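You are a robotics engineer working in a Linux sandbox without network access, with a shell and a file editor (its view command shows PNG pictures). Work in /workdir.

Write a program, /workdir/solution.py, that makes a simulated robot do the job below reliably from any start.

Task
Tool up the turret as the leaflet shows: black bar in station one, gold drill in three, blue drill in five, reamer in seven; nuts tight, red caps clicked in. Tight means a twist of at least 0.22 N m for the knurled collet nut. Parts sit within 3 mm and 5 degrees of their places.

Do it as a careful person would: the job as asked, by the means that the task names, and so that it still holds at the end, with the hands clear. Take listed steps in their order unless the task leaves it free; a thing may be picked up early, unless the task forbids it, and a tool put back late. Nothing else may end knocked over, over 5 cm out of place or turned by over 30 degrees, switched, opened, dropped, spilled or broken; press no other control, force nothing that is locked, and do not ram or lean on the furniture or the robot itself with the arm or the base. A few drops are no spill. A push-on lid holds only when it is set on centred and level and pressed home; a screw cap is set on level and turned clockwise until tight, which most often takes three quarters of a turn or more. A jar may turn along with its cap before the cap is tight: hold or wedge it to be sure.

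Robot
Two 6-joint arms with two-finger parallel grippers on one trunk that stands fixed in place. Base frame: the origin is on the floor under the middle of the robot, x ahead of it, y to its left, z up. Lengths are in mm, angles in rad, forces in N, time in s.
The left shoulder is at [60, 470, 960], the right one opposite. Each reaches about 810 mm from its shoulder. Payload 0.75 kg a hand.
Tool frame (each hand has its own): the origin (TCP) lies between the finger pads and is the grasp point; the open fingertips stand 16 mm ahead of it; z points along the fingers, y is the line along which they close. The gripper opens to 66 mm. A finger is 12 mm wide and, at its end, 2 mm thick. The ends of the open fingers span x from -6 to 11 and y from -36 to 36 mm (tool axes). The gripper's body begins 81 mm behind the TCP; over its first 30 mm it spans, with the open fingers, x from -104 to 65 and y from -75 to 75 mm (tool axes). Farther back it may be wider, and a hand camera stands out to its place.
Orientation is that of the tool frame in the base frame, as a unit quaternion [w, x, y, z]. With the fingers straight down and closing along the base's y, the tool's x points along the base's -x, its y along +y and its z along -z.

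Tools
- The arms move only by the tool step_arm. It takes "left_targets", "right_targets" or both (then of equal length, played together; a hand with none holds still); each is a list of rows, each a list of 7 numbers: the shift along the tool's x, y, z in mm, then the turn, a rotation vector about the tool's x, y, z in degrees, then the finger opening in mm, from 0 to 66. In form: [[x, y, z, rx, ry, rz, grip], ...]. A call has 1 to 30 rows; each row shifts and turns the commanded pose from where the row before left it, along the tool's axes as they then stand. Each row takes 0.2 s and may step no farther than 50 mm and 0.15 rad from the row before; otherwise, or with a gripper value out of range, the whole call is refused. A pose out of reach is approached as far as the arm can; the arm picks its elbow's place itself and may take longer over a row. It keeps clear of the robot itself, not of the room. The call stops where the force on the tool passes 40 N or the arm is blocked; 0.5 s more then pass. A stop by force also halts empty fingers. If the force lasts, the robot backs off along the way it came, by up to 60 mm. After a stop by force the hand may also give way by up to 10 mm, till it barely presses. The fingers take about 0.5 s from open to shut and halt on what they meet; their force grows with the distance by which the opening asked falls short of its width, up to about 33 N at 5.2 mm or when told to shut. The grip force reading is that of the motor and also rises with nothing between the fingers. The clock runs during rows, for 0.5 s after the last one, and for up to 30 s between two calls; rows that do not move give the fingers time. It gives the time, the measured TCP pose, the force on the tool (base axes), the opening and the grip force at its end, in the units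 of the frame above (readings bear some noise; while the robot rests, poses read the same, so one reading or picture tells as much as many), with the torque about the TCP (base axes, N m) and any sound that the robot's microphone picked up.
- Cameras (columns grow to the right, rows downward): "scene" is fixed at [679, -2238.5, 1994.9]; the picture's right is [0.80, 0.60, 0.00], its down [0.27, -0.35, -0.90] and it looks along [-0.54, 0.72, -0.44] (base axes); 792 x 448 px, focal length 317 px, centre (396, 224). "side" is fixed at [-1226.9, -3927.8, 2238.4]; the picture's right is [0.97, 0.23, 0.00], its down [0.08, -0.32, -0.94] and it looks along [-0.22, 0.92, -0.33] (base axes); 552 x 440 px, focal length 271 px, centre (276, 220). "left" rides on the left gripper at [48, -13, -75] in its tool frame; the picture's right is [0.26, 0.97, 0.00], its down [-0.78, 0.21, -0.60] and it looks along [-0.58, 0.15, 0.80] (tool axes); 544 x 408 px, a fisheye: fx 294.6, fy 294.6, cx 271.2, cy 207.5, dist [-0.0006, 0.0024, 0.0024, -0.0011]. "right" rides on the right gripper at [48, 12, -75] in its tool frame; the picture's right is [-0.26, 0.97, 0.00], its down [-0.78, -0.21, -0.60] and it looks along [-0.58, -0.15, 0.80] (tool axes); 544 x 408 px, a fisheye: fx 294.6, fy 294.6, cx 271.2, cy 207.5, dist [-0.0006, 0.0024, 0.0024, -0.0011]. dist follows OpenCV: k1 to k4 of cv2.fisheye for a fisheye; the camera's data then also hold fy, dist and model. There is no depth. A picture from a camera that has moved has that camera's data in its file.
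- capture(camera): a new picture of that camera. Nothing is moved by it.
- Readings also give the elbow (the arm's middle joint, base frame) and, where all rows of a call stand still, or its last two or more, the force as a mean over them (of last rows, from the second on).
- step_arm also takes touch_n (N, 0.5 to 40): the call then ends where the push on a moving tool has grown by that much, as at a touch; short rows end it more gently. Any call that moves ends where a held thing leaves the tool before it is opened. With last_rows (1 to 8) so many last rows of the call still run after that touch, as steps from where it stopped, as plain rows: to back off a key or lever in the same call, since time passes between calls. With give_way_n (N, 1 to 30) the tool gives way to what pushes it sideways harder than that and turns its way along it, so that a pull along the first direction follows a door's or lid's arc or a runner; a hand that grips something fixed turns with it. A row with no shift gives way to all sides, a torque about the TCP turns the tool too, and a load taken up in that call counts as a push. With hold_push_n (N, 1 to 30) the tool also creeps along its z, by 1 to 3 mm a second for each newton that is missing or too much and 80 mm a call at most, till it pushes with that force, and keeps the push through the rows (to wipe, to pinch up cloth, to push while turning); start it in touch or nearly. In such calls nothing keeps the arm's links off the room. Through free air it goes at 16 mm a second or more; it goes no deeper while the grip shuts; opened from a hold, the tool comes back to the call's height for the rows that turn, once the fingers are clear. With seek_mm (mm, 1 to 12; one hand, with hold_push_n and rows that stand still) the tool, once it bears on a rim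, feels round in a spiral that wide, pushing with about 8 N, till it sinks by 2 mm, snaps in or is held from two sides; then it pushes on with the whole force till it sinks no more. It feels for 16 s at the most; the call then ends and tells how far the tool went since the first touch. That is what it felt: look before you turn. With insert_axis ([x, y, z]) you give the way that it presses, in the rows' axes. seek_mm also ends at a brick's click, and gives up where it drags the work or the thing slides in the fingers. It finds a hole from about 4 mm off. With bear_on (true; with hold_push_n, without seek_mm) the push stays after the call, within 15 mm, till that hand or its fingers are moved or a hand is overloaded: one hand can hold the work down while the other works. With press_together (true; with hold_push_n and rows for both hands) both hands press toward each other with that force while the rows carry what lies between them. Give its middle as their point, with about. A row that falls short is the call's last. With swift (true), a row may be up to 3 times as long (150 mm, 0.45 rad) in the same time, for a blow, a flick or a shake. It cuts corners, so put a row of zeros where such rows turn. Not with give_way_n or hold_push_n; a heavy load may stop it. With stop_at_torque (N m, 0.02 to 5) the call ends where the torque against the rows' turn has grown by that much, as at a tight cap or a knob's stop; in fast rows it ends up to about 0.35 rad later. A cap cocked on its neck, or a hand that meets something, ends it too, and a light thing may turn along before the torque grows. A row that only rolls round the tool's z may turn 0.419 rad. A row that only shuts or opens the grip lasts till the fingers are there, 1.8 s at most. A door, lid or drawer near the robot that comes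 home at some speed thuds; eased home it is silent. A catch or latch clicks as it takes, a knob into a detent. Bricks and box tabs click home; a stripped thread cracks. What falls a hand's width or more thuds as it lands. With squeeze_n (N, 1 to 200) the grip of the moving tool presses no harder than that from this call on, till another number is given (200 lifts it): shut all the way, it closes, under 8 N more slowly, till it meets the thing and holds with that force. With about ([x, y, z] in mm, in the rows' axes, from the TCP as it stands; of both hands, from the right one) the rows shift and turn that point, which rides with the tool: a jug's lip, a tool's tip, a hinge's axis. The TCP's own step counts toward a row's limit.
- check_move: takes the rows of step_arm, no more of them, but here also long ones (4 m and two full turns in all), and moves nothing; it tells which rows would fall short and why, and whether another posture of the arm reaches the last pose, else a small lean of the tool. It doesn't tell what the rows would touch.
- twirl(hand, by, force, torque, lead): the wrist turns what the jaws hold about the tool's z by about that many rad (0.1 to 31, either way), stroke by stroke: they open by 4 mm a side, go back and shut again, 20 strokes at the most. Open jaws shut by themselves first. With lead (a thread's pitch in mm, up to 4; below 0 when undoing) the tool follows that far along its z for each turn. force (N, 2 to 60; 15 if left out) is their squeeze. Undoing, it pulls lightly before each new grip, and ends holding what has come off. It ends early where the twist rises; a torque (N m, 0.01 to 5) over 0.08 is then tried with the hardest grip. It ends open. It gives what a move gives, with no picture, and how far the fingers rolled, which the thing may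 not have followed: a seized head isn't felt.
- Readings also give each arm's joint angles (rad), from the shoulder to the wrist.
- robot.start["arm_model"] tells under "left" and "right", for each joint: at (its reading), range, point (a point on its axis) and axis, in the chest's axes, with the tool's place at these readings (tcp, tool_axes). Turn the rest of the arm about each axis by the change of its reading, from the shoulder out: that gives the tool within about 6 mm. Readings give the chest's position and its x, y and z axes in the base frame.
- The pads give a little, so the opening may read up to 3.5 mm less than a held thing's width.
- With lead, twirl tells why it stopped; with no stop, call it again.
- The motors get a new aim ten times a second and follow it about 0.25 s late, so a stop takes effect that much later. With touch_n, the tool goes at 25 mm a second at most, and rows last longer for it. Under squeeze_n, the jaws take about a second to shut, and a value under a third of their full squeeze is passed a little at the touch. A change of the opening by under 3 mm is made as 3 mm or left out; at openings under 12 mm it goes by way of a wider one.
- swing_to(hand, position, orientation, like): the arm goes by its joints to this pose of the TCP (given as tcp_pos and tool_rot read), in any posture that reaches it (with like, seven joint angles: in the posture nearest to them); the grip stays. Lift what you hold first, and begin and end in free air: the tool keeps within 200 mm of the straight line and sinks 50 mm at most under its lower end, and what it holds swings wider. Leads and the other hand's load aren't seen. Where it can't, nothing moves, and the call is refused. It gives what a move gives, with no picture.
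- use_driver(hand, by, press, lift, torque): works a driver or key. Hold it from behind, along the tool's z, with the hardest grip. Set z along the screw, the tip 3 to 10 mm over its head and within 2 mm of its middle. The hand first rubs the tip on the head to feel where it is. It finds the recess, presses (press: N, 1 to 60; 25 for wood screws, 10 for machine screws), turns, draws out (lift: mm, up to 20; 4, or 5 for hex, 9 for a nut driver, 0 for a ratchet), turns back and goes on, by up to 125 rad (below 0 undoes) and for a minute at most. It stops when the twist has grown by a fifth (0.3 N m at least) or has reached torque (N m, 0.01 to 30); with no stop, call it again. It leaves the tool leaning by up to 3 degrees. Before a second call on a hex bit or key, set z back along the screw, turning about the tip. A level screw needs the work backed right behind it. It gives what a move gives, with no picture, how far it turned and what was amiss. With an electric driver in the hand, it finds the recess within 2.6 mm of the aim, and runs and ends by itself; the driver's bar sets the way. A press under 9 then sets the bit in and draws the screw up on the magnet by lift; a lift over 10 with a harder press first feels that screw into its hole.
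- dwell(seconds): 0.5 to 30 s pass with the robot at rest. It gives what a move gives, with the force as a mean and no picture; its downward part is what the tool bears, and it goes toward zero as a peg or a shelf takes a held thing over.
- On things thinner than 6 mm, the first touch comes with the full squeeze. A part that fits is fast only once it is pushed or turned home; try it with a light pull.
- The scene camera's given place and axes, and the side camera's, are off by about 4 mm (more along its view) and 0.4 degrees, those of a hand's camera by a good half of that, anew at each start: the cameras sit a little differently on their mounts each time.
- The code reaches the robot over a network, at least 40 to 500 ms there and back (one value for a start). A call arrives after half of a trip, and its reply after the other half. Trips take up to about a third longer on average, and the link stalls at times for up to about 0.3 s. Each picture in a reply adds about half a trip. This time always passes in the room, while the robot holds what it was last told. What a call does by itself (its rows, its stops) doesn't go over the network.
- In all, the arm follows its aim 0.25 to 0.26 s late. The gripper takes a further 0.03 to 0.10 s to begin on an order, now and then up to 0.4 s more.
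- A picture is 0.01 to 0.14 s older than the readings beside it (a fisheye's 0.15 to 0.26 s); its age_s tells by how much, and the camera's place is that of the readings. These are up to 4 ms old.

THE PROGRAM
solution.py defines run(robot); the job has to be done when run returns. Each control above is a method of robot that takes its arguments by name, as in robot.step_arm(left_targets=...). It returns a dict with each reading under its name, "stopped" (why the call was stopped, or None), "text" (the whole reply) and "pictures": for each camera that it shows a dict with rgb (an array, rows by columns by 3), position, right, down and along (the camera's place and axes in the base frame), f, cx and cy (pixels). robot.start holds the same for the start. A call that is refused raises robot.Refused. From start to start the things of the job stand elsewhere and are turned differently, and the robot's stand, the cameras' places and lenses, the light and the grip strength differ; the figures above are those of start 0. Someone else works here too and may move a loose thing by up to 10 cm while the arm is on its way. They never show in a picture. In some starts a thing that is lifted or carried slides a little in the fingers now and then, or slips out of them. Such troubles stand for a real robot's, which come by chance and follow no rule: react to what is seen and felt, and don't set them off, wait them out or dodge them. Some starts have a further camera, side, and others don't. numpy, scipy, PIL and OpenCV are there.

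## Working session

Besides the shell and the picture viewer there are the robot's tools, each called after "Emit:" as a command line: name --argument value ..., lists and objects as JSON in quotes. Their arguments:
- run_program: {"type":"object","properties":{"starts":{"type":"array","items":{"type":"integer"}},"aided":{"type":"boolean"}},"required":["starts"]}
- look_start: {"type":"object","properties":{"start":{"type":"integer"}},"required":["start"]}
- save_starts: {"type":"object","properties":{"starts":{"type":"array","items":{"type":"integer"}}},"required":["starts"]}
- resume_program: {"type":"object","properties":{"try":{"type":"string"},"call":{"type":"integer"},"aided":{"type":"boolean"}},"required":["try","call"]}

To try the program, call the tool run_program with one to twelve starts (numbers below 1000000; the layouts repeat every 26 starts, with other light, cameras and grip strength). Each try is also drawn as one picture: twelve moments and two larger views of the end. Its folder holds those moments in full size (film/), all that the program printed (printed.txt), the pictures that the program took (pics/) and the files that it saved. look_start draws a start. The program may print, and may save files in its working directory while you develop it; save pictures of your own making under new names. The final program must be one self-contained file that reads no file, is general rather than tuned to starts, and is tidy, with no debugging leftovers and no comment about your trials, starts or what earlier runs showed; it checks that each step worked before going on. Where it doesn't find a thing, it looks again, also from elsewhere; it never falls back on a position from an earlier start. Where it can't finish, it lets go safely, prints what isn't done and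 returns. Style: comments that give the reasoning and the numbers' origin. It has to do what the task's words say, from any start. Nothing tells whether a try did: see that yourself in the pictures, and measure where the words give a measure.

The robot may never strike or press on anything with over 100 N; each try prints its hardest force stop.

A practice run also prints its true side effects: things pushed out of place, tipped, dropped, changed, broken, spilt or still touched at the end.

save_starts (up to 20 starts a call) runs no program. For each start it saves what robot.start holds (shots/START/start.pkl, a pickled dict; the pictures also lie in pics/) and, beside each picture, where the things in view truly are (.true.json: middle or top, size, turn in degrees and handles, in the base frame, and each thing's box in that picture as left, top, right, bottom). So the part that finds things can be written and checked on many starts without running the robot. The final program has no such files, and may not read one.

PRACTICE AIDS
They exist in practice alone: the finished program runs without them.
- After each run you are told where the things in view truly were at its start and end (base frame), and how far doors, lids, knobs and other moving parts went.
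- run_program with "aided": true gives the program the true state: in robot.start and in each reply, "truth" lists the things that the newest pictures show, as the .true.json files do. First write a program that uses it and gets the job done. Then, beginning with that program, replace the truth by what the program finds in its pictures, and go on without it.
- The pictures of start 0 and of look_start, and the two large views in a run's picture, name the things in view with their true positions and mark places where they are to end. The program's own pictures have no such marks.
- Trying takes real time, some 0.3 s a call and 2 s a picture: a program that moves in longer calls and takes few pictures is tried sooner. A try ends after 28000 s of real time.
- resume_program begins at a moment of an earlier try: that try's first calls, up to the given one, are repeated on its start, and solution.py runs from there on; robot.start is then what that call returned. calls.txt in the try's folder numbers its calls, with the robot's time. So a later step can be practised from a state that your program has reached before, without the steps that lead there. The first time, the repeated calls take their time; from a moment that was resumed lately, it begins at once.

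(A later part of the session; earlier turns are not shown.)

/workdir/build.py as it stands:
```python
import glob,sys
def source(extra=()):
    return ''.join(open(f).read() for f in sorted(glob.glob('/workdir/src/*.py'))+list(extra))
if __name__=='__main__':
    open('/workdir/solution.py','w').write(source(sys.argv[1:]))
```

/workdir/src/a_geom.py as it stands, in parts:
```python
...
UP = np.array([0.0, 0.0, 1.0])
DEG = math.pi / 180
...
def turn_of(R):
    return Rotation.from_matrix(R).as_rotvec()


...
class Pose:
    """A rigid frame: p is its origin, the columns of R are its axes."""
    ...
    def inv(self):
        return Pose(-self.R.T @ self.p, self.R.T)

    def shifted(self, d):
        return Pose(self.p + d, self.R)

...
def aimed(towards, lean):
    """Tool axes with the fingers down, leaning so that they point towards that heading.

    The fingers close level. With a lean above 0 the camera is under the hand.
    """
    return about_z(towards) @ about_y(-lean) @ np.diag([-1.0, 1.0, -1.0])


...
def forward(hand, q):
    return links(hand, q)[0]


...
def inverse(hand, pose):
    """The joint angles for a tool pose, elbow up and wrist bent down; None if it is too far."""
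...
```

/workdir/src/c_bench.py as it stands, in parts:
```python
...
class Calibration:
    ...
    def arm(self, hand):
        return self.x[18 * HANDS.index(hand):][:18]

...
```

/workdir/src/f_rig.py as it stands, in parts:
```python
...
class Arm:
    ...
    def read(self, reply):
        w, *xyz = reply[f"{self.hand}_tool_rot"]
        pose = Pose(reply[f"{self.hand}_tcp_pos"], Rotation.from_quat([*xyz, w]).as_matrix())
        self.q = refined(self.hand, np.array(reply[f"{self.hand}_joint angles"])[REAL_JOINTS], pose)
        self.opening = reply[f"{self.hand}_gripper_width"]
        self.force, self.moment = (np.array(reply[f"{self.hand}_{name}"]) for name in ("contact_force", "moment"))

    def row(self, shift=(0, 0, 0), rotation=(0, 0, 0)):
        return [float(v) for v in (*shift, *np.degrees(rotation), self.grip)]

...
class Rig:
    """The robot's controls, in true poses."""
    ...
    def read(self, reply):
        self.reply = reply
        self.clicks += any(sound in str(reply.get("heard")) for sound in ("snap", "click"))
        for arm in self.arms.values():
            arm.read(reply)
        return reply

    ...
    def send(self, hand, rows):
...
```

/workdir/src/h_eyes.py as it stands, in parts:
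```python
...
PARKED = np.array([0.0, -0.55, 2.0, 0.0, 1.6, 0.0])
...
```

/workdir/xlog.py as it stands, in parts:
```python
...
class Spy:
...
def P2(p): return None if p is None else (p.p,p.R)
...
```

```bash
cd /workdir; cat src/g_find.py; cat xlog.py ex14.py ex15.py dev.py
```

```text
# ------------------------------------------------------------------------------ finding things
def colour_ratios(view):
    """For each pixel the logarithms of red over green, of green over blue, and of green."""
    red, green, blue = np.moveaxis(np.log(cv2.GaussianBlur(np.float32(view.rgb), (0, 0), 1.0) + 6), 2, 0)
    return np.dstack([red - green, green - blue, green])


def has_colour(colour, ratios):
    """Sorts colour ratios, taken against those of the bench's wood, by the parts' materials."""
    redder, yellower, lighter = np.moveaxis(ratios, -1, 0)
    grey = (redder < -0.06) & (yellower < -0.1) & (yellower > -0.55)
    return {"red": redder > 0.45, "brass": (redder < 0.45) & (yellower > 0.22), "blue": yellower < -0.55,
            "black": grey & (lighter < -0.6),
            # Steel also mirrors the wood, so only about half of it looks grey.
            "steel": grey & (lighter > -0.85)}[colour]


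class Backdrop:
    """What a view should show if the bench were bare, and where it shows something else."""

    def __init__(self, view, bench, solids, wood=None):
        self.ratios = colour_ratios(view)
        pixels = np.stack(np.meshgrid(np.arange(0.0, view.lens.width, 2), np.arange(0.0, view.lens.height, 2)), -1)
        ratios, free = self.ratios[::2, ::2], view.free[::2, ::2] > 0
        self.evidence = np.zeros(free.shape, np.float32)  # 1: something else, -1: bare, 0: cannot tell
        self.wood = wood  # the table's colour; the one handed in is for views that show too little of it
        stations = [station(n)[:2] for n in range(1, 9)]
        tops = [(TABLE, 0.0, [], 0), (OCTAGON, TURRET_TOP, stations, STATION_RADIUS)] + list(RACKS.values())
        for corners, top, holes, radius in tops:
            points = view.on_level(pixels, bench.p[2] + top)
            on = free & (Prism("top", bench, corners, -99, 99).distance(points) < -3)
            local = bench.inv()(points[on])[:, :2]
            plain = ~hidden(solids + view.blockers, view.camera.p, points[on] + 3 * UP, 2.0)
            for hole in holes:
                plain &= np.linalg.norm(local - hole, axis=1) > radius + 3
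            if corners is OCTAGON:
                plain &= np.linalg.norm(local, axis=1) > HUB_RADIUS + 4
            on[on] = plain
            if on.sum() < 300:
                continue
            usual = np.median(ratios[on], 0)
            off = ratios[on] - usual
            # Shadows keep the colour to within 0.05 and darken by 0.6 at most.
            self.evidence[on] = np.where((np.hypot(off[:, 0], off[:, 1]) > 0.12) | (off[:, 2] < -0.75), 1, -1)
            if corners is TABLE and (wood is None or (on.sum() > 1500 and norm((usual - wood)[:2]) < 0.1)):
                self.wood = usual


@lru_cache(maxsize=40)
def edge_field(view):
    """Each pixel's edge strength (0 to 1) and direction, as a vector of twice its angle."""
    dx, dy = (cv2.Sobel(view.image, cv2.CV_32F, *order, scale=1 / 8) for order in ((1, 0), (0, 1)))
    xx, yy, xy = (dx * dx).mean(2), (dy * dy).mean(2), (dx * dy).mean(2)
    weight = np.clip((np.sqrt(xx + yy) - 2) / 5, 0, 1) / (xx + yy + 1e-6) * view.free
    return cv2.GaussianBlur(np.dstack([(xx - yy) * weight, 2 * xy * weight]), (0, 0), 1.3)


def ground_grid(xs, ys):
    return np.stack([*np.meshgrid(xs, ys, indexing="ij"), np.zeros((len(xs), len(ys)))], -1)


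def find_leaflet(views, bench):
    """The leaflet's place on the bench: the rectangle of its size where no view shows wood."""
    size = 2.0
    xs, ys = np.arange(90, 480, size), np.arange(-460, 460, size)
    grid = bench(ground_grid(xs, ys))
    wood = np.zeros(grid.shape[:2], np.float32)
    for view in views:
        wood += (sample(view.backdrop.evidence, view.project(grid) / 2, cv2.INTER_NEAREST) < 0) & ~hidden(
            fixture_solids(bench), view.camera.p, grid + UP)
    wood = np.minimum(wood, 1)
    rim = outline(rectangle(0, LEAFLET_DEPTH, -LEAFLET_WIDTH / 2, LEAFLET_WIDTH / 2), 0, 1)
    rim = rim[rim.points[:, 0] < 0.6 * LEAFLET_DEPTH]
    places = ground_grid(np.arange(130, 300, 3.0), np.arange(-180, 180, 5.0)).reshape(-1, 3)
    best = None
    for angle in np.arange(-21, 22, 1.5) * DEG:
        turned = rim.moved(Pose(np.zeros(3), about_z(angle)))
        merit = 0
        for step in (-9, -3, 3, 9):
            cells = ((places[:, None] + turned.points + step * turned.side)[..., :2] - [xs[0], ys[0]]) / size
            merit = merit + np.sign(step) * sample(wood, cells[..., ::-1]).mean(1)
        if best is None or merit.max() > best[0]:
            best = merit.max(), Pose(places[merit.argmax()], about_z(angle))
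    return best[1]


def level_under(points, bench):
    """The height over the table of the fixture, if any, that lies under each point."""
    level = np.zeros(points.shape[:-1])
    for solid in fixture_solids(bench):
        if isinstance(solid, Prism):
            over = solid.distance(points * [1, 1, 0] + UP * (bench.p[2] + 1)) < 0
            level[over] = np.maximum(level[over], solid.high)
    return level


class Clutter:
    """Cells over the bench, rated by how well the views agree that something stands there."""

    def __init__(self, views, bench, solids, centre, reach):
        size = 4.0
        x, y, _ = bench.inv()(centre)
        grid = bench(ground_grid(np.arange(max(-210, x - reach), min(400, x + reach), size),
                                 np.arange(max(-590, y - reach), min(590, y + reach), size)))
        grid[..., 2] += level_under(grid, bench)
        self.cells = grid + UP * np.array([5.0, 18.0, 34.0, 60.0])[:, None, None, None]
        total, count = np.zeros((2,) + self.cells.shape[:-1], np.float32)
        for view in views:
            evidence = sample(view.backdrop.evidence, view.project(self.cells) / 2, cv2.INTER_NEAREST)
            told = evidence != 0
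            evidence[told] *= ~hidden(solids, view.camera.p, self.cells[told])
            total += evidence
            count += np.abs(evidence)
        self.merit = np.array([cv2.GaussianBlur(layer, (0, 0), 5 / size) for layer in np.maximum(total / (count + 1), 0)])

    def strike_off(self, solids):
        for solid in solids:
            self.merit[solid.distance(self.cells) < 14] = 0

    def spots(self, most):
        """The best places, one by one."""
        for _ in range(most):
            if self.merit.max() < 0.1:
                return
            spot = self.cells[np.unravel_index(self.merit.argmax(), self.merit.shape)]
            self.merit[:, np.linalg.norm((self.cells[0] - spot)[..., :2], axis=-1) < 24] = 0
            yield spot


def views_of(point, views, solids, most=5):
    """The views that show the point and its surroundings best."""
    cloud = point + 20 * np.array([(0, 0, 0), (1, 0, 0), (-1, 0, 0), (0, 1, 0), (0, -1, 0), (0, 0, 1)])
    rated = []
    for view in views:
        share = (view.shows(cloud) & ~hidden(solids + view.blockers, view.camera.p, cloud + 3 * UP)).mean()
        if share > 0.4:
            rated.append((share ** 2 / norm(point - view.camera.p), view))
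    return [view for _, view in sorted(rated, key=lambda pair: -pair[0])[:most]]


def part_edges(kind, pose, view, solids, spacing):
    edges = kind.edges(pose, view.camera.p, spacing)
    edges = edges[view.shows(edges.points)]
    return edges[~hidden(solids + view.blockers, view.camera.p, edges.points + 0.7 * UP, -0.3)]


class Fit:
    """A part's pose as fitted to the edges in some views, and how well it suits them."""

    def __init__(self, kind, pose, doubt, views, solids, reaches=(5, 3, 2), start=None):
        """pose and doubt are what is known beforehand: the spread of the middle's place and of the turn."""
        self.kind, self.views = kind, views
        middle = Pose(UP * kind.length / 2)
        expected, fitted, prior = pose @ middle, (start or pose) @ middle, np.linalg.inv(doubt)
        for reach in reaches:
            found, rows = [], []
            for view in views:
                edges = part_edges(kind, fitted @ middle.inv(), view, solids, 2.0)
                offset, weight, gain, seen = find_edges(view, view.camera, edges, reach)
                found.append((offset, weight, seen))
                rows.append(np.hstack([gain, cross(edges.points - fitted.p, gain)]))
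            (offset, weight, seen), rows = (np.concatenate(column) for column in zip(*found)), np.vstack(rows)
            step, self.information, _ = robust_step(rows, offset, weight, 0.4 * reach, prior, fitted.step_to(expected))
            fitted = fitted.nudged(step)
        self.pose, self.middle = fitted @ middle.inv(), fitted.p
        self.count = int(seen.sum())
        # A few points in view agree with anything, so they count as so many misses more.
        self.agrees = agreement(offset - rows @ step, weight, seen) * self.count / (self.count + 12)
        self.solids = solids

    @cached_property
    def coloured(self):
        """From 0 to 1: whether the part's place has the part's colour."""
        core, found = self.pose(self.kind.core), []
        for view in self.views:
            shown = core[view.shows(core) & ~hidden(self.solids + view.blockers, view.camera.p, core, -0.5)]
            found.append(has_colour(self.kind.colour, sample(view.backdrop.ratios, view.project(shown)) - view.backdrop.wood))
        found = np.concatenate(found)
        return min(1.0, found.sum() / (len(found) + 2) / (0.45 if self.kind.colour == "steel" else 0.75))

    @property
    def merit(self):
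        return self.agrees * self.coloured


@lru_cache(maxsize=None)
def all_directions(count=130):
    """Directions spread evenly over the sphere, some 18 degrees apart."""
    z = np.linspace(-1, 1, count)
    return [math.sqrt(1 - h * h) * flat(2.39996 * k) + h * UP for k, h in enumerate(z)]


def search_part(kind, spot, directions, views, solids, bench, tries):
    """Tries the part near the spot with its axis in these directions; returns the best fits."""
    steps = np.arange(-21, 22, 3.0)
    support = float(level_under(spot[None], bench)[0])
    rated = []
    for axis in directions:
        # Upright it may stand in a hole; otherwise it rests on the table or on a fixture.
        levels = np.arange(support, -2, -3.5) if axis[2] == 1 else sorted({0.0, support})
        shifts = (ground_grid(steps, steps).reshape(-1, 1, 3) + np.outer(levels, UP)).reshape(-1, 3)
        pose = kind.resting(axis, np.r_[spot[:2], bench.p[2]])
        middle, merit, count = pose(UP * kind.length / 2), 0, 12
        for view in views:
            edges = kind.edges(pose, view.camera.p, 5.0)
            edges = edges[~hidden(solids, view.camera.p, edges.points + UP * (support + 1))]
            pixels, normal, _ = edge_frames(view, view.camera, edges)
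            # Over so small a range the whole outline just slides across the picture.
            slide = view.project(middle + shifts) - view.project(middle)
            field = sample(edge_field(view), pixels + slide[:, None], cv2.INTER_NEAREST)
            merit = merit + field[..., 0] @ (normal[:, 0] ** 2 - normal[:, 1] ** 2) + field[..., 1] @ (2 * normal.prod(1))
            count += len(edges)
        rated.append((merit.max() / count, pose.shifted(shifts[merit.argmax()])))
    doubt = np.diag(spread(4, 10) ** 2)
    return [Fit(kind, pose, doubt, views, solids, (4, 3, 2, 2)) for _, pose in sorted(rated, key=lambda pair: -pair[0])[:tries]]


def overlaps(kind, pose, solids):
    """Whether the part would run through another one."""
    return clearance(placed(kind.balls, pose), [solid for solid in solids if isinstance(solid, Rod)], 0.0) < -4


SURE = 0.53  # the merit of a part in its true pose is 0.6 to 0.85; that of anything else stays under 0.45


def find_parts(wanted, views, bench, solids, centre=None, reach=700.0, upright_only=False):
    """Finds as many of the wanted kinds as it can, where no solid is as yet; returns their fits.

    Most parts stand upright, which is quick to try. What is left over is then tried in any pose.
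    """
    wanted, solids, found, doubtful = list(wanted), list(solids), [], []
    clutter = Clutter(views, bench, solids, bench.p if centre is None else centre, reach)
    clutter.strike_off(solid for solid in solids if isinstance(solid, Rod))

    def take_best(spot, directions, tries):
        near = views_of(spot, views, solids, 5 if tries == 1 else 4)
        fits = [fit for kind in dict.fromkeys(wanted) if near
                for fit in search_part(kind, spot, directions, near, solids, bench, tries)
                if fit.merit > SURE and not overlaps(kind, fit.pose, solids)]
        if fits:
            best = max(fits, key=lambda fit: fit.merit)
            found.append(best)
            wanted.remove(best.kind)
            solids.extend(best.kind.rods(best.pose))
            clutter.strike_off(best.kind.rods(best.pose))
        return bool(fits)

    for spot in clutter.spots(50):
        if wanted and not take_best(spot, [UP], 1):
            doubtful.append(spot)
    for spot in [] if upright_only else doubtful[:12]:
        if wanted and all(rod.distance(spot) > 10 for rod in solids if isinstance(rod, Rod)):
            take_best(spot, all_directions(), 6)
    return found


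def find_tools(wanted, views, bench, solids):
    """The fits of those tools that stand in their rack."""
    doubt, fits, found = np.diag(spread([1, 1, 0.5], 2) ** 2), [], []
    for slot in TOOL_SLOTS:
        pose = bench @ Pose(slot)
        near = views_of(pose(60 * UP), views, solids)
        fits += [Fit(kind, pose, doubt, near, solids, (3, 2)) for kind in wanted if near]
    for fit in sorted(fits, key=lambda fit: -fit.merit):
        if fit.merit > 0.35 and all(fit.kind is not other.kind and norm(fit.pose.p - other.pose.p) > 20 for other in found):
            found.append(fit)
    return found


import pickle,time
np.set_printoptions(precision=1,suppress=True,linewidth=200)
LOGF=open('log.txt','w')
ROBOT=[None]
def log(*a): print(*a,file=LOGF,flush=True)
class Spy:
    def __init__(s,robot): s._r=robot; s.start=robot.start; s.Refused=robot.Refused; s.n=0; s.last=robot.start; s.truth=[]; s.O=None; ROBOT[0]=s; s.moves=[]
    def __getattr__(s,name):
        def f(**k):
            r=getattr(s._r,name)(**k); s.n+=1; s.last=r
            if name=='capture': s.truth=r.get('truth') or []
            if r.get('stopped') or r.get('heard'): log('      !!',s.n,r.get('stopped'),r.get('heard'))
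            if s.O is None:
                d=[t for t in s.truth if t['name']=='twist drill']
                if d: d=d[0]['centre'];s.O=np.array([round((d[0]-60)/5)*5,round((d[1]+192.5)/10)*10,740.])
            return r
        return f
SAVED=[];SERVO=[]
def wrap_method(cls,name):
    def deco(fn):
        old=getattr(cls,name)
        setattr(cls,name,lambda self,*a,**k: fn(old,self,*a,**k))
    return deco
def P2(p): return None if p is None else (p.p,p.R)
def P1(p): return None if p is None else Pose(*p)
@wrap_method(Scout,'look')
def _(old,self,hand):
    v=old(self,hand);B=self.bench.inv();R=ROBOT[0];load=self.rig.arms[hand].load
    pic=dict(R.last['pictures'][hand]);pic['jpg']=cv2.imencode('.jpg',pic.pop('rgb'),[cv2.IMWRITE_JPEG_QUALITY,96])[1]
    SAVED.append(dict(hand=hand,pic=pic,q=v.q,opening=v.opening,anchored=v.anchored,camera=P2(B@v.camera),
        mount=P2(self.calibration.mounts[hand]),bench=P2(self.bench),call=R.n,truth=R.truth,O=R.O,
        parts=[(p.kind.name,P2(B@p.pose)) for p in self.parts if p.pose],held=(load.kind.name,P2(load.grasp)) if load else None,
        other=B(v.blockers[0].points) if v.blockers else None,otherr=v.blockers[0].radii if v.blockers else None))
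    v.index=len(SAVED)-1
    return v
def save_views(): pickle.dump(SAVED,open('views.pkl','wb'));pickle.dump(SERVO,open('servo.pkl','wb'))
KN={'boring holder':BORING_HOLDER,'collet holder':COLLET_HOLDER,'reducing sleeve':SLEEVE,'spring collet':COLLET,'knurled collet nut':NUT,'blanking cap':CAP,'twist drill':GOLD_DRILL,'boring bar':BLACK_BAR,'reamer':REAMER,'short spot drill':BLUE_DRILL}
KINDS={k.name:k for k in KN.values()}
def vs_truth(sc,kind,pose):
    R=ROBOT[0]
    c=[t for t in R.truth if KN.get(t['name']) is kind]
    if not c or R.O is None: return ''
    p=sc.bench.inv()(pose(UP*kind.length/2))+R.O
    t=min(c,key=lambda t:norm(t['centre']-p));return 'T%s t%d/%d y%d'%(np.array(t['centre'])-p,t['tilt'],angle_between(pose.R[:,2],UP)/DEG+.5,t['yaw'])
@wrap_method(Rig,'follow')
def _(old,self,hand,path,*a,**k):
    arm=self.arms[hand];q0,aim,way=arm.q.copy(),arm.aim,arm.way.copy()
    try: old(self,hand,path,*a,**k)
    finally: SERVO.append(dict(hand=hand,q0=q0,aim=aim,way0=way,way=arm.way.copy(),goal=path[-1],n=len(path),q=arm.q.copy(),k=k,call=ROBOT[0].n,F=arm.force,M=arm.moment,load=arm.load and arm.load.kind.name))
@wrap_method(Scout,'confirm')
def _(old,self,part,views):
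    p0=part.pose;stands=angle_between(part.pose.R[:,2],UP)<.5*DEG
    f=self.refit(part,views,STANDING if stands else np.diag(spread([2,2,1],3)**2))
    log('  confirm v',[v.index for v in views],[int(v.anchored) for v in views],'a%.2f c%.2f'%(f.agrees,f.coloured),'d',f.pose.p-p0.p,vs_truth(self,part.kind,f.pose))
    old(self,part,views)
@wrap_method(Carry,'take')
def _(old,self,site,ap):
    log('TAKE',self.kind.name,self.hand,'lean %.0f h%.0f spin %.0f open %.0f cost %.1f'%(self.hold.lean/DEG,self.hold.height,ap.spin/DEG,ap.opening,ap.cost),self.scout.bench.inv()(site.pose.p),'lift',site.lift,'call',ROBOT[0].n,'t',self.rig.reply['time'])
    old(self,site,ap)
@wrap_method(Carry,'put')
def _(old,self,site,ap):
    log(' PUT',self.scout.bench.inv()(site.pose.p),'spin %.0f cost %.1f'%(ap.spin/DEG,ap.cost),'lift',site.lift,'w',self.arm.opening,'call',ROBOT[0].n)
    old(self,site,ap)
@wrap_method(Carry,'look')
def _(old,self,*a):
    g=self.part.grasp;f=old(self,*a);g2=self.part.grasp;v=self.view
    log('  look%s v%d%s'%('@' if a else '',v.index,'' if v.anchored else '(free)'),'a%.2f n%d'%(f.agrees,f.count),'dfoot',v.tool.R@(g2.p-g.p),'dax %.1f'%(angle_between(g.R[:,2],g2.R[:,2])/DEG),'corr',self.scout.for_arm(v,v.tool).p-v.tool.p,
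        *(['off',(v.tool@g2).p-self.site.mouth.point] if a else []),vs_truth(self.scout,self.kind,v.tool@g2))
    SAVED[-1]['held']=(self.kind.name,P2(g2))
    return f
@wrap_method(Carry,'find_mouth')
def _(old,self,m):
    p=old(self,m)
    if m.part: log('  mouth',p-m.point,'a%.2f'%self.scout.refit(m.part,[self.view],SEATED).agrees)
    return p
@wrap_method(Carry,'press')
def _(old,self,foot):
    b=self.foot()-foot;old(self,foot)
    log('   press z%.1f'%(foot[2]-self.site.pose.p[2]),'from',b,'to',self.foot()-foot,'F',self.arm.force,'call',ROBOT[0].n)
@wrap_method(Job,'seated')
def _(old,self,step,part,views,*a):
    ok=old(self,step,part,views,*a);f=self.scout.refit(part,views,SEATED)
    log(' SEATED',ok,step,'v',[v.index for v in views],'a%.2f c%.2f'%(f.agrees,f.coloured),self.scout.bench.inv()(part.pose.p)-station(step.number)*[1,1,0],vs_truth(self.scout,part.kind,part.pose),'t',self.rig.reply['time'])
    return ok
@wrap_method(Spanner,'arrive')
def _(old,self):
    log('SPANNER',self.hand,self.part.kind.name,'lean %.0f spin %.0f'%(self.hold.lean/DEG,self.spin/DEG),'call',ROBOT[0].n);old(self)
    log('   ',vs_truth(self.scout,self.part.kind,self.part.pose),'w',self.rig.arms[self.hand].opening)
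SP={}
@wrap_method(Spanner,'swing')
def _(old,self,a,b,*r,**k):
    old(self,a,b,*r,**k);SP[self.hand]=self;arm=self.rig.arms[self.hand]
    if arm.grip==0:
        o=self.rig.arms[OTHER[self.hand]];tw=(o.moment+cross((self.rig.tool(o.hand).p-self.part.pose.p)/1000,o.force))[2]
        log('   swing %.0f>%.0f'%(a/DEG,b/DEG),'got %.1f'%(wrap(heading(self.rig.tool(self.hand).R[:,1])-heading(self.tool(b).R[:,1]))/DEG),self.rig.tool(self.hand)(self.hold.pad)-self.tool(b)(self.hold.pad),'F',arm.force,'tw %.2f'%self.twist(),*(['other %.2f'%tw,o.force] if o.grip==0 else []))
def dump_state(job,tag):
    sc=job.scout;c=sc.calibration;R=ROBOT[0]
    st=dict(x=c.x,guess=c.guess,doubt=c.doubt,bench=P2(c.bench),sight=[(h,q,P2(s),i) for h,q,s,i in c.sightings],ms=[(h,P2(m),i) for h,m,i in c.mount_sightings],
      parts=[(p.kind.name,P2(p.pose),P2(p.grasp),job.steps.index(p.step) if p.step else None) for p in sc.parts],leaflet=P2(sc.leaflet),wood=sc.wood,O=R.O,done=[s.done for s in job.steps],
      arms={h:(a.way,a.grip,sc.parts.index(a.load) if a.load else None) for h,a in sc.rig.arms.items()})
    pickle.dump(st,open(f'state_{tag}.pkl','wb'));log('STATE',tag,'call',R.n,'t',sc.rig.reply['time'])
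def load_state(job,path):
    sc=job.scout;st=pickle.load(open(path,'rb'));c=sc.calibration
    c.x,c.guess,c.doubt=st['x'],st['guess'],st['doubt'];c.sightings=[(h,q,P1(s),i) for h,q,s,i in st['sight']];c.mount_sightings=[(h,P1(m),i) for h,m,i in st['ms']]
    c.bench=P1(st['bench']);c.update();sc.parts=[]
    for n,p,g,k in st['parts']:
        part=Part(KINDS[n],P1(p));part.grasp=P1(g);sc.parts.append(part)
        if k is not None: part.step=job.steps[k];part.step.part=part
    for s,d in zip(job.steps,st['done']): s.done=d
    sc.leaflet=P1(st['leaflet']);sc.wood=st['wood'];ROBOT[0].O=st['O']
    for h,(w,g,l) in st['arms'].items():
        a=sc.rig.arms[h];a.way,a.grip,a.load=w,g,None if l is None else sc.parts[l]
@wrap_method(Job,'do')
def _(old,self,step):
    dump_state(self,str(self.steps.index(step)));old(self,step)
def run(robot):
    job=Job(Spy(robot));sc=job.scout
    try:
        sc.find_bench();sc.take_stock();log('missing',[k.name for k in sc.missing()])
        for step in job.steps: job.do(step)
    except Trouble as t: log('TROUBLE',t,'call',ROBOT[0].n)
    finally: save_views()
def run(robot):
    rig=Rig(Spy(robot));h='right';arm=rig.arms[h];D=[]
    st=dict(q=arm.q.copy(),C=forward(h,arm.q))
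    D.append(('start',arm.q.copy(),arm.q.copy(),arm.force,arm.moment))
    def go(goal,tag,rest=1,n=None):
        q=st['q'];n=n or max(1,math.ceil(np.abs(goal-q).max()/0.03));rows=[]
        for k in range(1,n+1):
            P=forward(h,q+(goal-q)*k/n);m=st['C'].inv()@P;rows.append(arm.row(m.p,turn_of(m.R)));st['C']=P
        rig.send(h,rows+[arm.row()]*rest);st['q']=goal
        D.append((tag,goal.copy(),arm.q.copy(),arm.force,arm.moment))
    go(PARKED,'park')
    for i,(p,hd,lean) in enumerate((((350,-150,960),50,30),((500,80,950),30,50),((430,-80,950),80,30))):
        q=inverse(h,Pose(p,aimed(hd*DEG,lean*DEG)));log(q)
        go(q,'at')
        for d in np.r_[np.arange(0,30,2.),np.arange(30,-30,-2.),np.arange(-30,20,2.)]: go(q+d*1e-3,'ramp%d'%i,rest=1)
        for d in (-30,0,-30,0,30,0,30,0,-20,-10,0,10,20,10,0,-10): go(q+d*1e-3,'step%d'%i,rest=1)
    go(PARKED,'park')
    pickle.dump(D,open('ramp.pkl','wb'))
import glob,pickle,sys,time,json
for f in sorted(glob.glob('/workdir/src/*.py')): exec(compile(open(f).read(),f,'exec'))
from mont import mont
np.set_printoptions(precision=2,suppress=True,linewidth=200)
def given(p): return Pose(p['position'],Rotation.from_matrix(np.array([p['right'],p['down'],p['along']]).T).as_matrix())
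def mounts_of(S): return {h:forward(h,np.array(S['arm_model'][h]['at'])[REAL_JOINTS]).inv()@given(S['pictures'][h]) for h in HANDS}
def load(run):
    L=pickle.load(open(f'runs/{run}/log.pkl','rb'));S=L[0][2];M=mounts_of(S);V=[]
    for n,k,r in L:
        for h,p in r['pictures'].items():
            if h in HANDS:
                q=np.array(r[h+'_joint angles'])[REAL_JOINTS]
                v=View(h,p,q,r[h+'_gripper_width']);v.given=given(p);v.reply=r;V.append(v)
    return S,M,V
def draw(v,E=None,cam=None,s=1.8,gamma=1,mask=False,col=(0,255,0)):
    im=cv2.resize((255*(v.rgb[...,::-1]/255)**gamma).astype(np.uint8),None,fx=s,fy=s,interpolation=cv2.INTER_CUBIC)
    if mask:
        m=cv2.resize(v.free*255,im.shape[1::-1]);im[cv2.Canny(m,50,100)>0]=(0,0,255)
    if E is not None: dots(im,v,E.points,cam,s,col)
    return im
def dots(im,v,X,cam=None,s=1.8,col=(0,255,0)):
    for u in (v.project(X,cam)+.5)*s-.5:
        if np.abs(u).max()<5000: cv2.circle(im,(int(round(u[0]*8)),int(round(u[1]*8))),6,col,-1,cv2.LINE_AA,3)
def views(run):
    out=[]
    for d in pickle.load(open(f'runs/{run}/views.pkl','rb')):
        d['pic']=dict(d['pic'],rgb=cv2.imdecode(d['pic']['jpg'],1)) if 'jpg' in d['pic'] else d['pic'];v=View(d['hand'],d['pic'],d['q'],d['opening']);v.mount=Pose(*d['mount']);v.place(Pose(*d['camera']),v.mount);v.mask_fingers(v.mount);v.anchored=d['anchored'];v.d=d
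        v.blockers=[Balls('o',np.c_[d['other'],d['otherr']])] if d.get('other') is not None else []
        out.append(v)
    return out
def crop(v,c,half=45,size=300,gamma=.8):
    """virtual pinhole looking at c, upright"""
    z=unit(c-v.camera.p);x=unit(cross(z,UP)) if abs(z[2])<.999 else np.array([0,1.,0]);y=cross(z,x)
    g=(np.arange(size)+.5)/size*2*half-half
    P=c+g[None,:,None]*x+g[:,None,None]*y
    im=sample(v.rgb,v.project(P),cv2.INTER_CUBIC)
    d=norm(c-v.camera.p)
    def pr(X):
        Y=X-v.camera.p;k=d/(Y@z);return (np.stack([Y@x*k,Y@y*k],-1)+half)/(2*half)*size-.5
    return (255*(im[...,::-1]/255)**gamma).astype(np.uint8).copy(),pr
def pts(im,U,col=(0,255,0),r=5):
    for u in U:
        if np.abs(u).max()<5000: cv2.circle(im,(int(round(u[0]*8)),int(round(u[1]*8))),r,col,-1,cv2.LINE_AA,3)
KN={'boring holder':BORING_HOLDER,'collet holder':COLLET_HOLDER,'reducing sleeve':SLEEVE,'spring collet':COLLET,'knurled collet nut':NUT,'blanking cap':CAP,'twist drill':GOLD_DRILL,'boring bar':BLACK_BAR,'reamer':REAMER,'short spot drill':BLUE_DRILL}
def truth_of(V):
    T={(t['name'],tuple(t['centre'])):t for v in V for t in v.d['truth'] or []}
    d=[t for t in T.values() if t['name']=='twist drill'][0]['centre']
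    O=np.array([round((d[0]-60)/5)*5,round((d[1]+192.5)/10)*10,740.])
    return [dict(t,c=np.array(t['centre'])-O,kind=KN.get(t['name']),foot=t['foot_top_z'][0]-740) for t in T.values()]
```

```bash
cd /workdir; cat t23.py; cat plot.py; cat t24.py; ls runs | tail -30; cat runs/023_start1/log.txt | head -120
```

```text
from dev import *
from plot import panel
D=pickle.load(open(glob.glob('runs/025*/ramp.pkl')[0],'rb'));rows=[]
for i in range(3):
    R=[d for d in D if d[0]=='ramp%d'%i];S=[d for d in D if d[0]=='step%d'%i];q0=R[0][1];print(q0)
    f=lambda R,j:(np.array([d[1][j]-q0[j] for d in R])*1e3,np.array([d[2][j]-q0[j] for d in R])*1e3)
    rows.append(np.hstack([panel([(*f(R,j),(200,0,0),1),(*f(S,j),(0,0,220),0)],250,250,title='j%d'%(j+1)) for j in range(6)]))
cv2.imwrite('v/a.png',np.vstack(rows))
import cv2,numpy as np
def panel(series,w=260,h=220,title='',lim=None):
    im=np.full((h,w,3),255,np.uint8);A=np.vstack([np.c_[x,y] for x,y,_,_ in series]);lo,hi=A.min(0),A.max(0)
    if lim is not None: lo[1],hi[1]=lim
    hi=np.maximum(hi,lo+1e-6);f=lambda x,y:np.c_[30+(np.array(x)-lo[0])/(hi[0]-lo[0])*(w-36),h-16-(np.array(y)-lo[1])/(hi[1]-lo[1])*(h-32)].astype(np.int32)
    if lo[1]<0<hi[1]: cv2.polylines(im,[f([lo[0],hi[0]],[0,0])],False,(200,200,200),1)
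    for x,y,c,line in series:
        P=f(x,y)
        if line: cv2.polylines(im,[P],False,c,1,cv2.LINE_AA)
        for p in P: cv2.circle(im,tuple(int(v) for v in p),2 if line else 1,c,-1)
    T=lambda s,p:cv2.putText(im,s,p,0,.35,(0,0,0),1,cv2.LINE_AA)
    T(title,(90,10));T('%.3g'%hi[1],(0,20));T('%.3g'%lo[1],(0,h-16));T('%.3g'%lo[0],(28,h-3));T('%.3g'%hi[0],(w-32,h-3));return im
from dev import *
f=sorted(glob.glob('runs/*/log.pkl'))[-1]
L=pickle.load(open(f,'rb'));A=[];B=[];C=[]
last=None
for n,k,r in L:
    if n!='capture': last=r;continue
    h=k['camera'];w,*xyz=last[h+'_tool_rot'];P=Pose(last[h+'_tcp_pos'],Rotation.from_quat([*xyz,w]).as_matrix())
    w,*xyz=r[h+'_tool_rot'];P2=Pose(r[h+'_tcp_pos'],Rotation.from_quat([*xyz,w]).as_matrix())
    q=np.array(r[h+'_joint angles'])[REAL_JOINTS];K=picture_pose(r['pictures'][h])@MOUNTS[h].inv()
    if h=='right':
        A.append(K.step_to(P2));B.append(K.step_to(forward(h,q)));C.append(P.step_to(P2))
for X in (A,B,C):
    X=np.array(X)*[1,1,1,1e3,1e3,1e3];print(len(X),X.mean(0),X.std(0))
print(r['pictures'][h]['position'],r['pictures'][h]['right'],r[h+'_tcp_pos'],r[h+'_tool_rot'],r[h+'_joint angles'],r[h+'_elbow'])
D=pickle.load(open(glob.glob('runs/025*/ramp.pkl')[0],'rb'))
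R=[d for d in D if d[0]=='ramp1'][15:45]
for d in R: print((d[2]-d[1])*1e3, forward('right',d[1]).step_to(forward('right',d[2]))*[1,1,1,1e3,1e3,1e3])
008_start3
008_start8
009_start0
010_start0
011_start0
012_start0
013_start0
014_start0
015_start0
016_start0
017_start0
018_start0
019_start0
020_start0
021_start1
021_start2
021_start24
021_start3
022_start0
022_start10
022_start13
022_start19
022_start22
022_start3
022_start7
022_start8
023_start1
023_start16
024_start1
025_start1
missing []
STATE 0 call 61 t 97.5
TAKE red cap right lean 30 h26 spin 70 open 46 cost 0.3 [-174.3 -233.7    0.2] lift 22.0 call 61 t 97.5
  confirm v [28, 29] [1, 1] a0.72 c1.00 d [-0.2 -0.5  0.7] T[ 0.4  0.2 -0.7] t0/0 y0
  look v30 a0.58 n87 dfoot [ 0.1  0.1 -0.1] dax 0.2 corr [ 0.1 -0.1  0.1] T[-0.2  0.2 -0.4] t1/0 y-1
 PUT [-58.7 -58.7  47.5] spin 320 cost 0.4 lift 37.0 w 28.4 call 73
  look v31 a0.60 n87 dfoot [-0.4  0.4  0.1] dax 0.7 corr [-0.1  0.2 -1.1] T[-0.4 -0.1 -1.9] t0/1 y41
   press z7.5 from [ 0.6 -0.1  9. ] to [1.2 1.3 6.6] F [ -8.4 -12.7   8.9] call 83
  look@ v32 a0.62 n86 dfoot [-1.   1.3  1. ] dax 0.5 corr [-0.   0.3  0.2] off [ 0.3  2.  -0.6] T[ 0.5 -1.2 -1.2] t1/1 y41
   press z7.5 from [-0.2  0.2 10.5] to [0.5 2.7 7.1] F [-3.9 -3.9  3.7] call 90
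  look@ v33 a0.62 n86 dfoot [ 0.4 -0.3 -0.3] dax 0.2 corr [0.2 0.1 0.3] off [ 1.1  2.1 -0. ] T[ 0.7 -1.2 -0.8] t1/1 y41
   press z7.5 from [ 0.2 -0.  10.9] to [-1.   1.2  0.3] F [-2.6 -5.2  2.7] call 98
   press z3.0 from [-1.   1.2  4.8] to [-1.   1.7  0.5] F [-2.1 -2.4  2.5] call 99
   press z-0.5 from [-1.   1.7  4. ] to [-0.8  2.1  3.1] F [-6.3 -7.   5.1] call 100
   press z-8.0 from [-0.8  2.1 10.6] to [-0.5  2.1 10.2] F [-1.8  2.2 11.9] call 101
      !! 102 None snap
   press z-12.0 from [-0.5  2.1 14.2] to [-0.7  1.9 13.5] F [-7.1 -6.9 16. ] call 102
 SEATED True the red cap of station 2 v [34] a0.69 c1.00 [-0.   0.1 48.7] T[-0.4 -0.3 -0.5] t0/1 y41 t 168.8
STATE 1 call 107 t 168.8
TAKE red cap right lean 30 h26 spin 300 open 46 cost 0.4 [-105.3 -381.7    7.9] lift 37.0 call 107 t 168.8
  confirm v [35, 36] [1, 1] a0.72 c1.00 d [ 0.6 -1.   0.6] T[-0.2 -0.1 -0.3] t0/1 y-127
  look v37 a0.61 n86 dfoot [-0.1 -0.1  0. ] dax 0.7 corr [-0.3 -0.2  0.2] T[-0.1  0.2 -0.4] t1/1 y-128
 PUT [ 58.7 -58.7  47.5] spin 40 cost 0.0 lift 37.0 w 28.4 call 122
  look v38 a0.56 n86 dfoot [-0.4 -0.3  0. ] dax 0.4 corr [-0.2 -0.3 -1.5] T[-0.3 -0.3 -2.3] t0/0 y30
   press z7.5 from [ 0.5 -0.4  8.8] to [0.2 1.1 1.2] F [-4.6 -3.   2.9] call 132
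   press z3.0 from [0.2 1.1 5.7] to [0.3 1.5 3.3] F [0.9 1.6 4.7] call 133
   press z-0.5 from [0.3 1.5 6.8] to [0.3 1.4 4.1] F [1.8 3.  4.6] call 134
   press z-8.0 from [ 0.3  1.4 11.6] to [ 0.7  2.4 11.4] F [-2.9 -3.1 11.3] call 135
      !! 136 None snap
   press z-12.0 from [ 0.7  2.4 15.4] to [ 0.5  2.3 14.2] F [-7.9 -5.8 16.8] call 136
 SEATED True the red cap of station 4 v [39] a0.66 c1.00 [-0.1  0.  48.4] T[ 0.2 -0.4 -0.2] t0/1 y30 t 215.5
STATE 2 call 141 t 215.5
TAKE red cap right lean 50 h26 spin 70 open 46 cost 3.9 [  -0.4 -152.8    0.2] lift 42.0 call 141 t 215.5
  confirm v [40, 41] [1, 1] a0.68 c1.00 d [-0.2 -0.2  0.5] T[-0.4  0.1 -0.5] t0/0 y153
  look v42 a0.53 n90 dfoot [ 0.2 -0.  -0.5] dax 0.3 corr [-0.1 -0.1  0.4] T[-0.2 -0.2  0. ] t0/1 y153
 PUT [58.7 58.7 47.5] spin 30 cost 2.3 lift 37.0 w 28.4 call 156
  look v43 a0.55 n89 dfoot [ 0.3  0.4 -0.4] dax 0.1 corr [ 0.1 -0.3  0.1] T[-1.1 -0.3 -0. ] t0/0 y121
   press z7.5 from [-0.7 -1.7  7.6] to [0.8 2.  4.9] F [ -8.7 -14.    5.1] call 168
  look@ v44 a0.43 n88 dfoot [-2.3 -1.3  1.1] dax 4.5 corr [0.4 0.4 0.3] off [-1.3 -0.8 -1. ] T[ 0.7  0.6 -0.7] t0/4 y121
   press z7.5 from [-2.4  0.6  6.4] to [ 1.   2.9 11.2] F [-5.  -8.3  4.5] call 179
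  look@ v45 a0.26 n93 dfoot [-2.2 -0.7 -4.9] dax 1.5 corr [0.2 0.3 0.4] off [-0.6  1.5 -0.3] T[2.9 0.8 3.5] t6/0 y121
   press z7.5 from [ 0.1 -0.1 10.1] to [-0.3  0.7  2.3] F [ -6.2 -10.1   6.6] call 188
   press z3.0 from [-0.3  0.7  6.8] to [0.2 1.9 6.9] F [-6.6 -9.5  9.4] call 189
   press z-0.5 from [ 0.2  1.9 10.4] to [ 1.4  3.4 10.6] F [ -8.7 -12.3  10.9] call 190
   press z-8.0 from [ 1.4  3.4 18.1] to [ 2.8  4.9 18.1] F [ -8.2 -12.5  13.7] call 191
   press z-12.0 from [ 2.8  4.9 22.1] to [ 3.9  6.1 22. ] F [ -7.1 -10.8  13.8] call 192
   press z-16.0 from [ 3.9  6.1 26. ] to [ 4.6  7.1 26. ] F [ -7.  -10.2  14.1] call 193
   press z-20.0 from [ 4.6  7.1 30. ] to [ 6.3  8.7 29.9] F [-6.9 -8.3 16.7] call 194
   press z-24.0 from [ 6.3  8.7 33.9] to [ 7.9 10.4 33.9] F [ -6.9 -10.3  17.6] call 195
   press z-28.0 from [ 7.9 10.4 37.9] to [ 8.8 11.3 37.9] F [-5.6 -8.2 19.2] call 196
   press z-32.0 from [ 8.8 11.3 41.9] to [ 9.7 12.5 42. ] F [-6.4 -8.4 21.3] call 197
 SEATED False the red cap of station 6 v [46] a0.22 c0.56 [ 0.3 -0.2 48.6] T[10.  11.4 13.6] t0/1 y123 t 285.0
TROUBLE the red cap of station 6 is not seated call 202
```

```bash
cd /workdir; python3 t23.py; sed -i "s#sorted(glob.glob('runs/\*/log.pkl'))\[-1\]#sorted(glob.glob('runs/008*/log.pkl'))[0]#" t24.py; python3 t24.py
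```

```text
[ 0.82  0.    2.01  0.04  0.61 -0.08]
[ 0.99  0.86  0.82 -0.55  0.73  0.75]
[ 0.69  0.4   1.48  0.43  0.9  -0.91]
5 [ 1.57  0.07  0.15  0.46 -1.35 -0.92] [0.13 0.09 0.09 0.43 0.52 0.95]
5 [ 1.65  0.17  0.09 -0.28 -1.14 -0.38] [0.05 0.3  0.2  0.78 0.47 0.85]
5 [0. 0. 0. 0. 0. 0.] [0. 0. 0. 0. 0. 0.]
[ 309.4 -318.1 1136.5] [0.11 0.96 0.24] [398.7, -330.5, 1147.6] [0.534, 0.003, 0.845, 0.006] [0.717, -0.492, 0.0, 2.128, -0.993, 0.778, 1.196] [-7.0, -529.2, 1253.1]
[-7.97 -2.23 -4.95  3.49 -0.92 -1.19] [ 4.6  -2.1   3.48  7.91 -1.58 -7.24]
[-6.3   0.05 -4.18 13.49  5.99 -8.72] [ 2.33 -2.27  0.21  0.45  8.44 -5.22]
[ -3.55   2.45  -5.26  14.56   9.87 -11.45] [ 0.66 -1.64 -1.47 -4.82 10.57 -2.6 ]
[-1.47  5.41 -7.23  4.88  9.61 -0.2 ] [ 0.69 -1.04 -2.02 -3.52  6.82 -6.83]
[ 0.7   7.8  -6.4  11.01 12.3  -9.17] [ -1.34  -0.47  -4.72 -10.73  11.53  -0.64]
[  2.83  10.06 -10.44   7.64  12.56  -6.31] [-1.81  0.77 -4.39 -9.36  8.89 -0.17]
[ 4.39 11.63 -8.76  7.   14.93 -5.5 ] [ -2.83   0.7   -6.4  -13.77  11.3   -0.29]
[  5.9   14.14 -20.     6.63  14.09 -10.84] [-2.58  3.12 -3.27 -9.26  4.12  5.31]
[  2.84  15.74 -11.32  11.58   6.82 -13.37] [ -2.1    1.97  -7.65 -11.38   9.88   6.92]
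[ 2.92 17.45 -7.34  6.83 -2.17 -7.51] [-1.88  2.63 -9.25 -8.08  7.45  8.15]
[ 5.04 20.59 -4.24 10.03  3.85 -4.59] [ -3.81   2.17 -13.64 -14.39  16.98   4.82]
[ 6.44 21.04 -3.27  2.59  9.23 -1.9 ] [ -3.98   1.36 -14.45 -21.88  14.69   2.65]
[ 4.32 23.75 -4.03  8.25 11.64 -7.01] [ -3.38   0.44 -16.68 -25.58  19.63   2.  ]
[ 5.   25.2  -2.55  8.74  5.99 -8.02] [ -3.83   1.51 -17.77 -24.13  18.95   6.14]
[ 6.64 26.79 -0.58  2.44  7.11 -0.73] [ -4.28   1.42 -19.43 -26.58  18.81   3.14]
[ 5.55 26.19  0.4   5.86  6.07 -0.25] [ -4.05   1.25 -19.58 -23.9   21.7    1.87]
[ 4.58 27.2   1.46  7.65  5.32 -3.36] [ -3.75   0.95 -20.81 -26.1   22.91   3.11]
[  5.72  29.61 -10.7   10.23  13.   -10.16] [ -3.63   2.05 -18.3  -26.73  20.41   4.42]
[ 5.49 26.41 -7.11 11.22  6.7  -7.11] [ -3.75   2.67 -17.   -19.75  19.99   5.38]
[ 6.52 22.24 -2.1   0.57  0.64  5.19] [ -3.55   2.97 -14.84 -13.52  13.8    2.85]
[ 6.12 23.95 -0.41  1.69  3.47  2.31] [ -3.6    2.2  -17.19 -19.72  16.73   2.67]
[  5.7   26.36  -8.91  11.83  13.01 -11.1 ] [ -3.73   2.18 -16.97 -25.09  20.72   4.73]
[ 5.38 27.82 -7.51  6.96  8.1  -4.92] [ -3.09   2.42 -17.74 -22.34  18.59   3.52]
[  4.94  29.57  -5.81  14.16   9.82 -10.08] [ -3.68   2.18 -20.42 -25.93  25.24   4.76]
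[  4.13  28.94  -5.55  19.17  10.97 -11.93] [ -3.7    1.95 -20.59 -24.88  29.01   4.09]
[ 5.95 30.71 -3.85  4.9  11.38  2.25] [ -3.43   1.74 -21.66 -26.22  24.89  -1.92]
[ 7.02 28.9  -7.6   1.84  4.5   2.37] [ -3.28   3.71 -17.75 -18.22  16.36   3.03]
[ 5.49 30.2  -5.87 10.86  8.62 -2.  ] [ -3.44   2.72 -20.56 -21.6   25.65   1.29]
[ 5.08 31.77 -4.72  9.25  9.21 -6.38] [ -3.1    2.28 -22.15 -28.16  24.43   3.28]
[ 5.85 28.64 -7.58  7.2   4.7  -5.79] [ -3.01   3.63 -18.01 -20.71  17.6    6.26]
```

View /workdir/v/a.png

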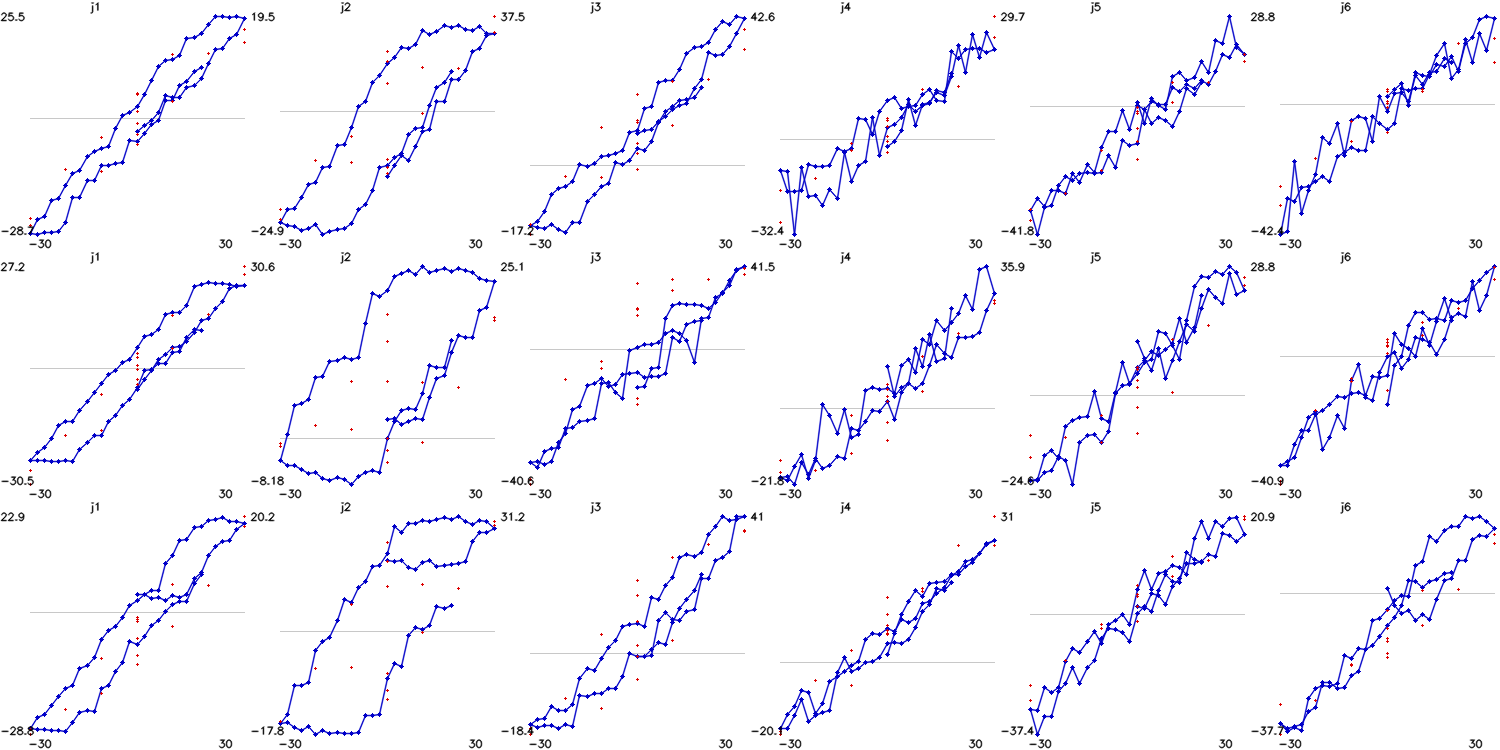

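```bash
cd /workdir; cat > ex16.py <<'E'
def run(robot):
    rig=Rig(Spy(robot));h='right';arm=rig.arms[h];D=[]
    st=dict(q=arm.q.copy(),C=forward(h,arm.q))
    def rec(tag): D.append((tag,P2(st['C']),arm.q.copy(),arm.force,arm.moment,rig.reply['time']))
    def to(poses,tag,rest=1):
        rows=[]
        for P in poses:
            m=st['C'].inv()@P;rows.append(arm.row(m.p,turn_of(m.R)));st['C']=P
        rig.send(h,rows+[arm.row()]*rest);rec(tag)
    def go(goal,tag):
        q=inverse(h,st['C']);n=max(1,math.ceil(np.abs(goal-q).max()/0.03))
        to([forward(h,q+(goal-q)*k/n) for k in range(1,n+1)],tag)
    go(PARKED,'park')
    for i,(p,hd,lean) in enumerate((((380,-150,950),50,30),((500,80,950),30,50))):
        q=inverse(h,Pose(p,aimed(hd*DEG,lean*DEG)));go(q,'at');P=st['C']
        for k in range(10): to([],'zero%d'%i,1)
        for k in range(5): rig.read(rig.robot.dwell(seconds=0.5));rec('dwell%d'%i)
        for k in range(10): to([P.shifted(UP*25)],'up',0);to([P],'fast%d'%i)
        for k in range(10): to([P.shifted(UP*25)],'up',0);to([P.shifted(UP*z) for z in (18,12,8,5,3,1.5,0)],'slow%d'%i)
        for k in range(10): to([P.shifted(UP*z) for z in (20,-16,13,-10,8,-6,4,-3,2,-1,0)],'degauss%d'%i)
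    go(PARKED,'park')
    pickle.dump(D,open('ramp.pkl','wb'))
E
python3 build.py xlog.py ex16.py
```

```text
(no output)
```

Emit:
run_program --starts '[1]' --aided true

```text
start 1: the program ran to its end; ended at 228 s after 138 calls; force stops 0; side effects: none; picture: runs/026_start1/film.png
truly, at the start (base frame, mm): boring holder middle [335.0, 404.0, 775.0], turned 148.0 degrees; reducing sleeve middle [320.0, 158.0, 759.0], turned 31.0 degrees; boring holder middle [554.0, 149.0, 775.0], turned 95.0 degrees; reducing sleeve middle [618.0, -342.0, 759.0], turned -47.0 degrees; collet holder middle [321.0, 204.0, 763.0], turned -90.0 degrees; spring collet middle [628.0, -267.0, 759.0], turned -46.0 degrees; collet holder middle [644.0, 341.0, 778.0], turned -71.0 degrees; spring collet middle [274.0, -158.0, 759.0], turned 151.0 degrees; twist drill middle [505.0, -173.0, 801.0], turned -90.0 degrees; boring bar middle [505.0, -227.0, 794.0], turned -90.0 degrees; knurled collet nut middle [536.0, 411.0, 753.0], turned -13.0 degrees; knurled collet nut middle [296.0, 297.0, 753.0], turned 178.0 degrees; blanking cap middle [340.0, -363.0, 762.0], turned -127.0 degrees; blanking cap middle [444.0, -133.0, 754.0], turned 153.0 degrees; blanking cap middle [271.0, -214.0, 754.0], turned 0.0 degrees; blanking cap middle [567.0, -230.0, 754.0], turned 27.0 degrees
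truly, at the end (base frame, mm): boring holder middle [335.0, 404.0, 775.0], turned 148.0 degrees; reducing sleeve middle [320.0, 158.0, 759.0], turned 31.0 degrees; boring holder middle [554.0, 149.0, 775.0], turned 95.0 degrees; reducing sleeve middle [618.0, -342.0, 759.0], turned -47.0 degrees; collet holder middle [321.0, 204.0, 763.0], turned -90.0 degrees; spring collet middle [628.0, -267.0, 759.0], turned -46.0 degrees; collet holder middle [644.0, 341.0, 778.0], turned -71.0 degrees; spring collet middle [274.0, -158.0, 759.0], turned 151.0 degrees; knurled collet nut middle [536.0, 411.0, 753.0], turned -13.0 degrees; knurled collet nut middle [296.0, 297.0, 753.0], turned 178.0 degrees; blanking cap middle [340.0, -363.0, 762.0], turned -127.0 degrees; blanking cap middle [444.0, -133.0, 754.0], turned 153.0 degrees; blanking cap middle [271.0, -214.0, 754.0], turned 0.0 degrees; blanking cap middle [567.0, -230.0, 754.0], turned 27.0 degrees
```

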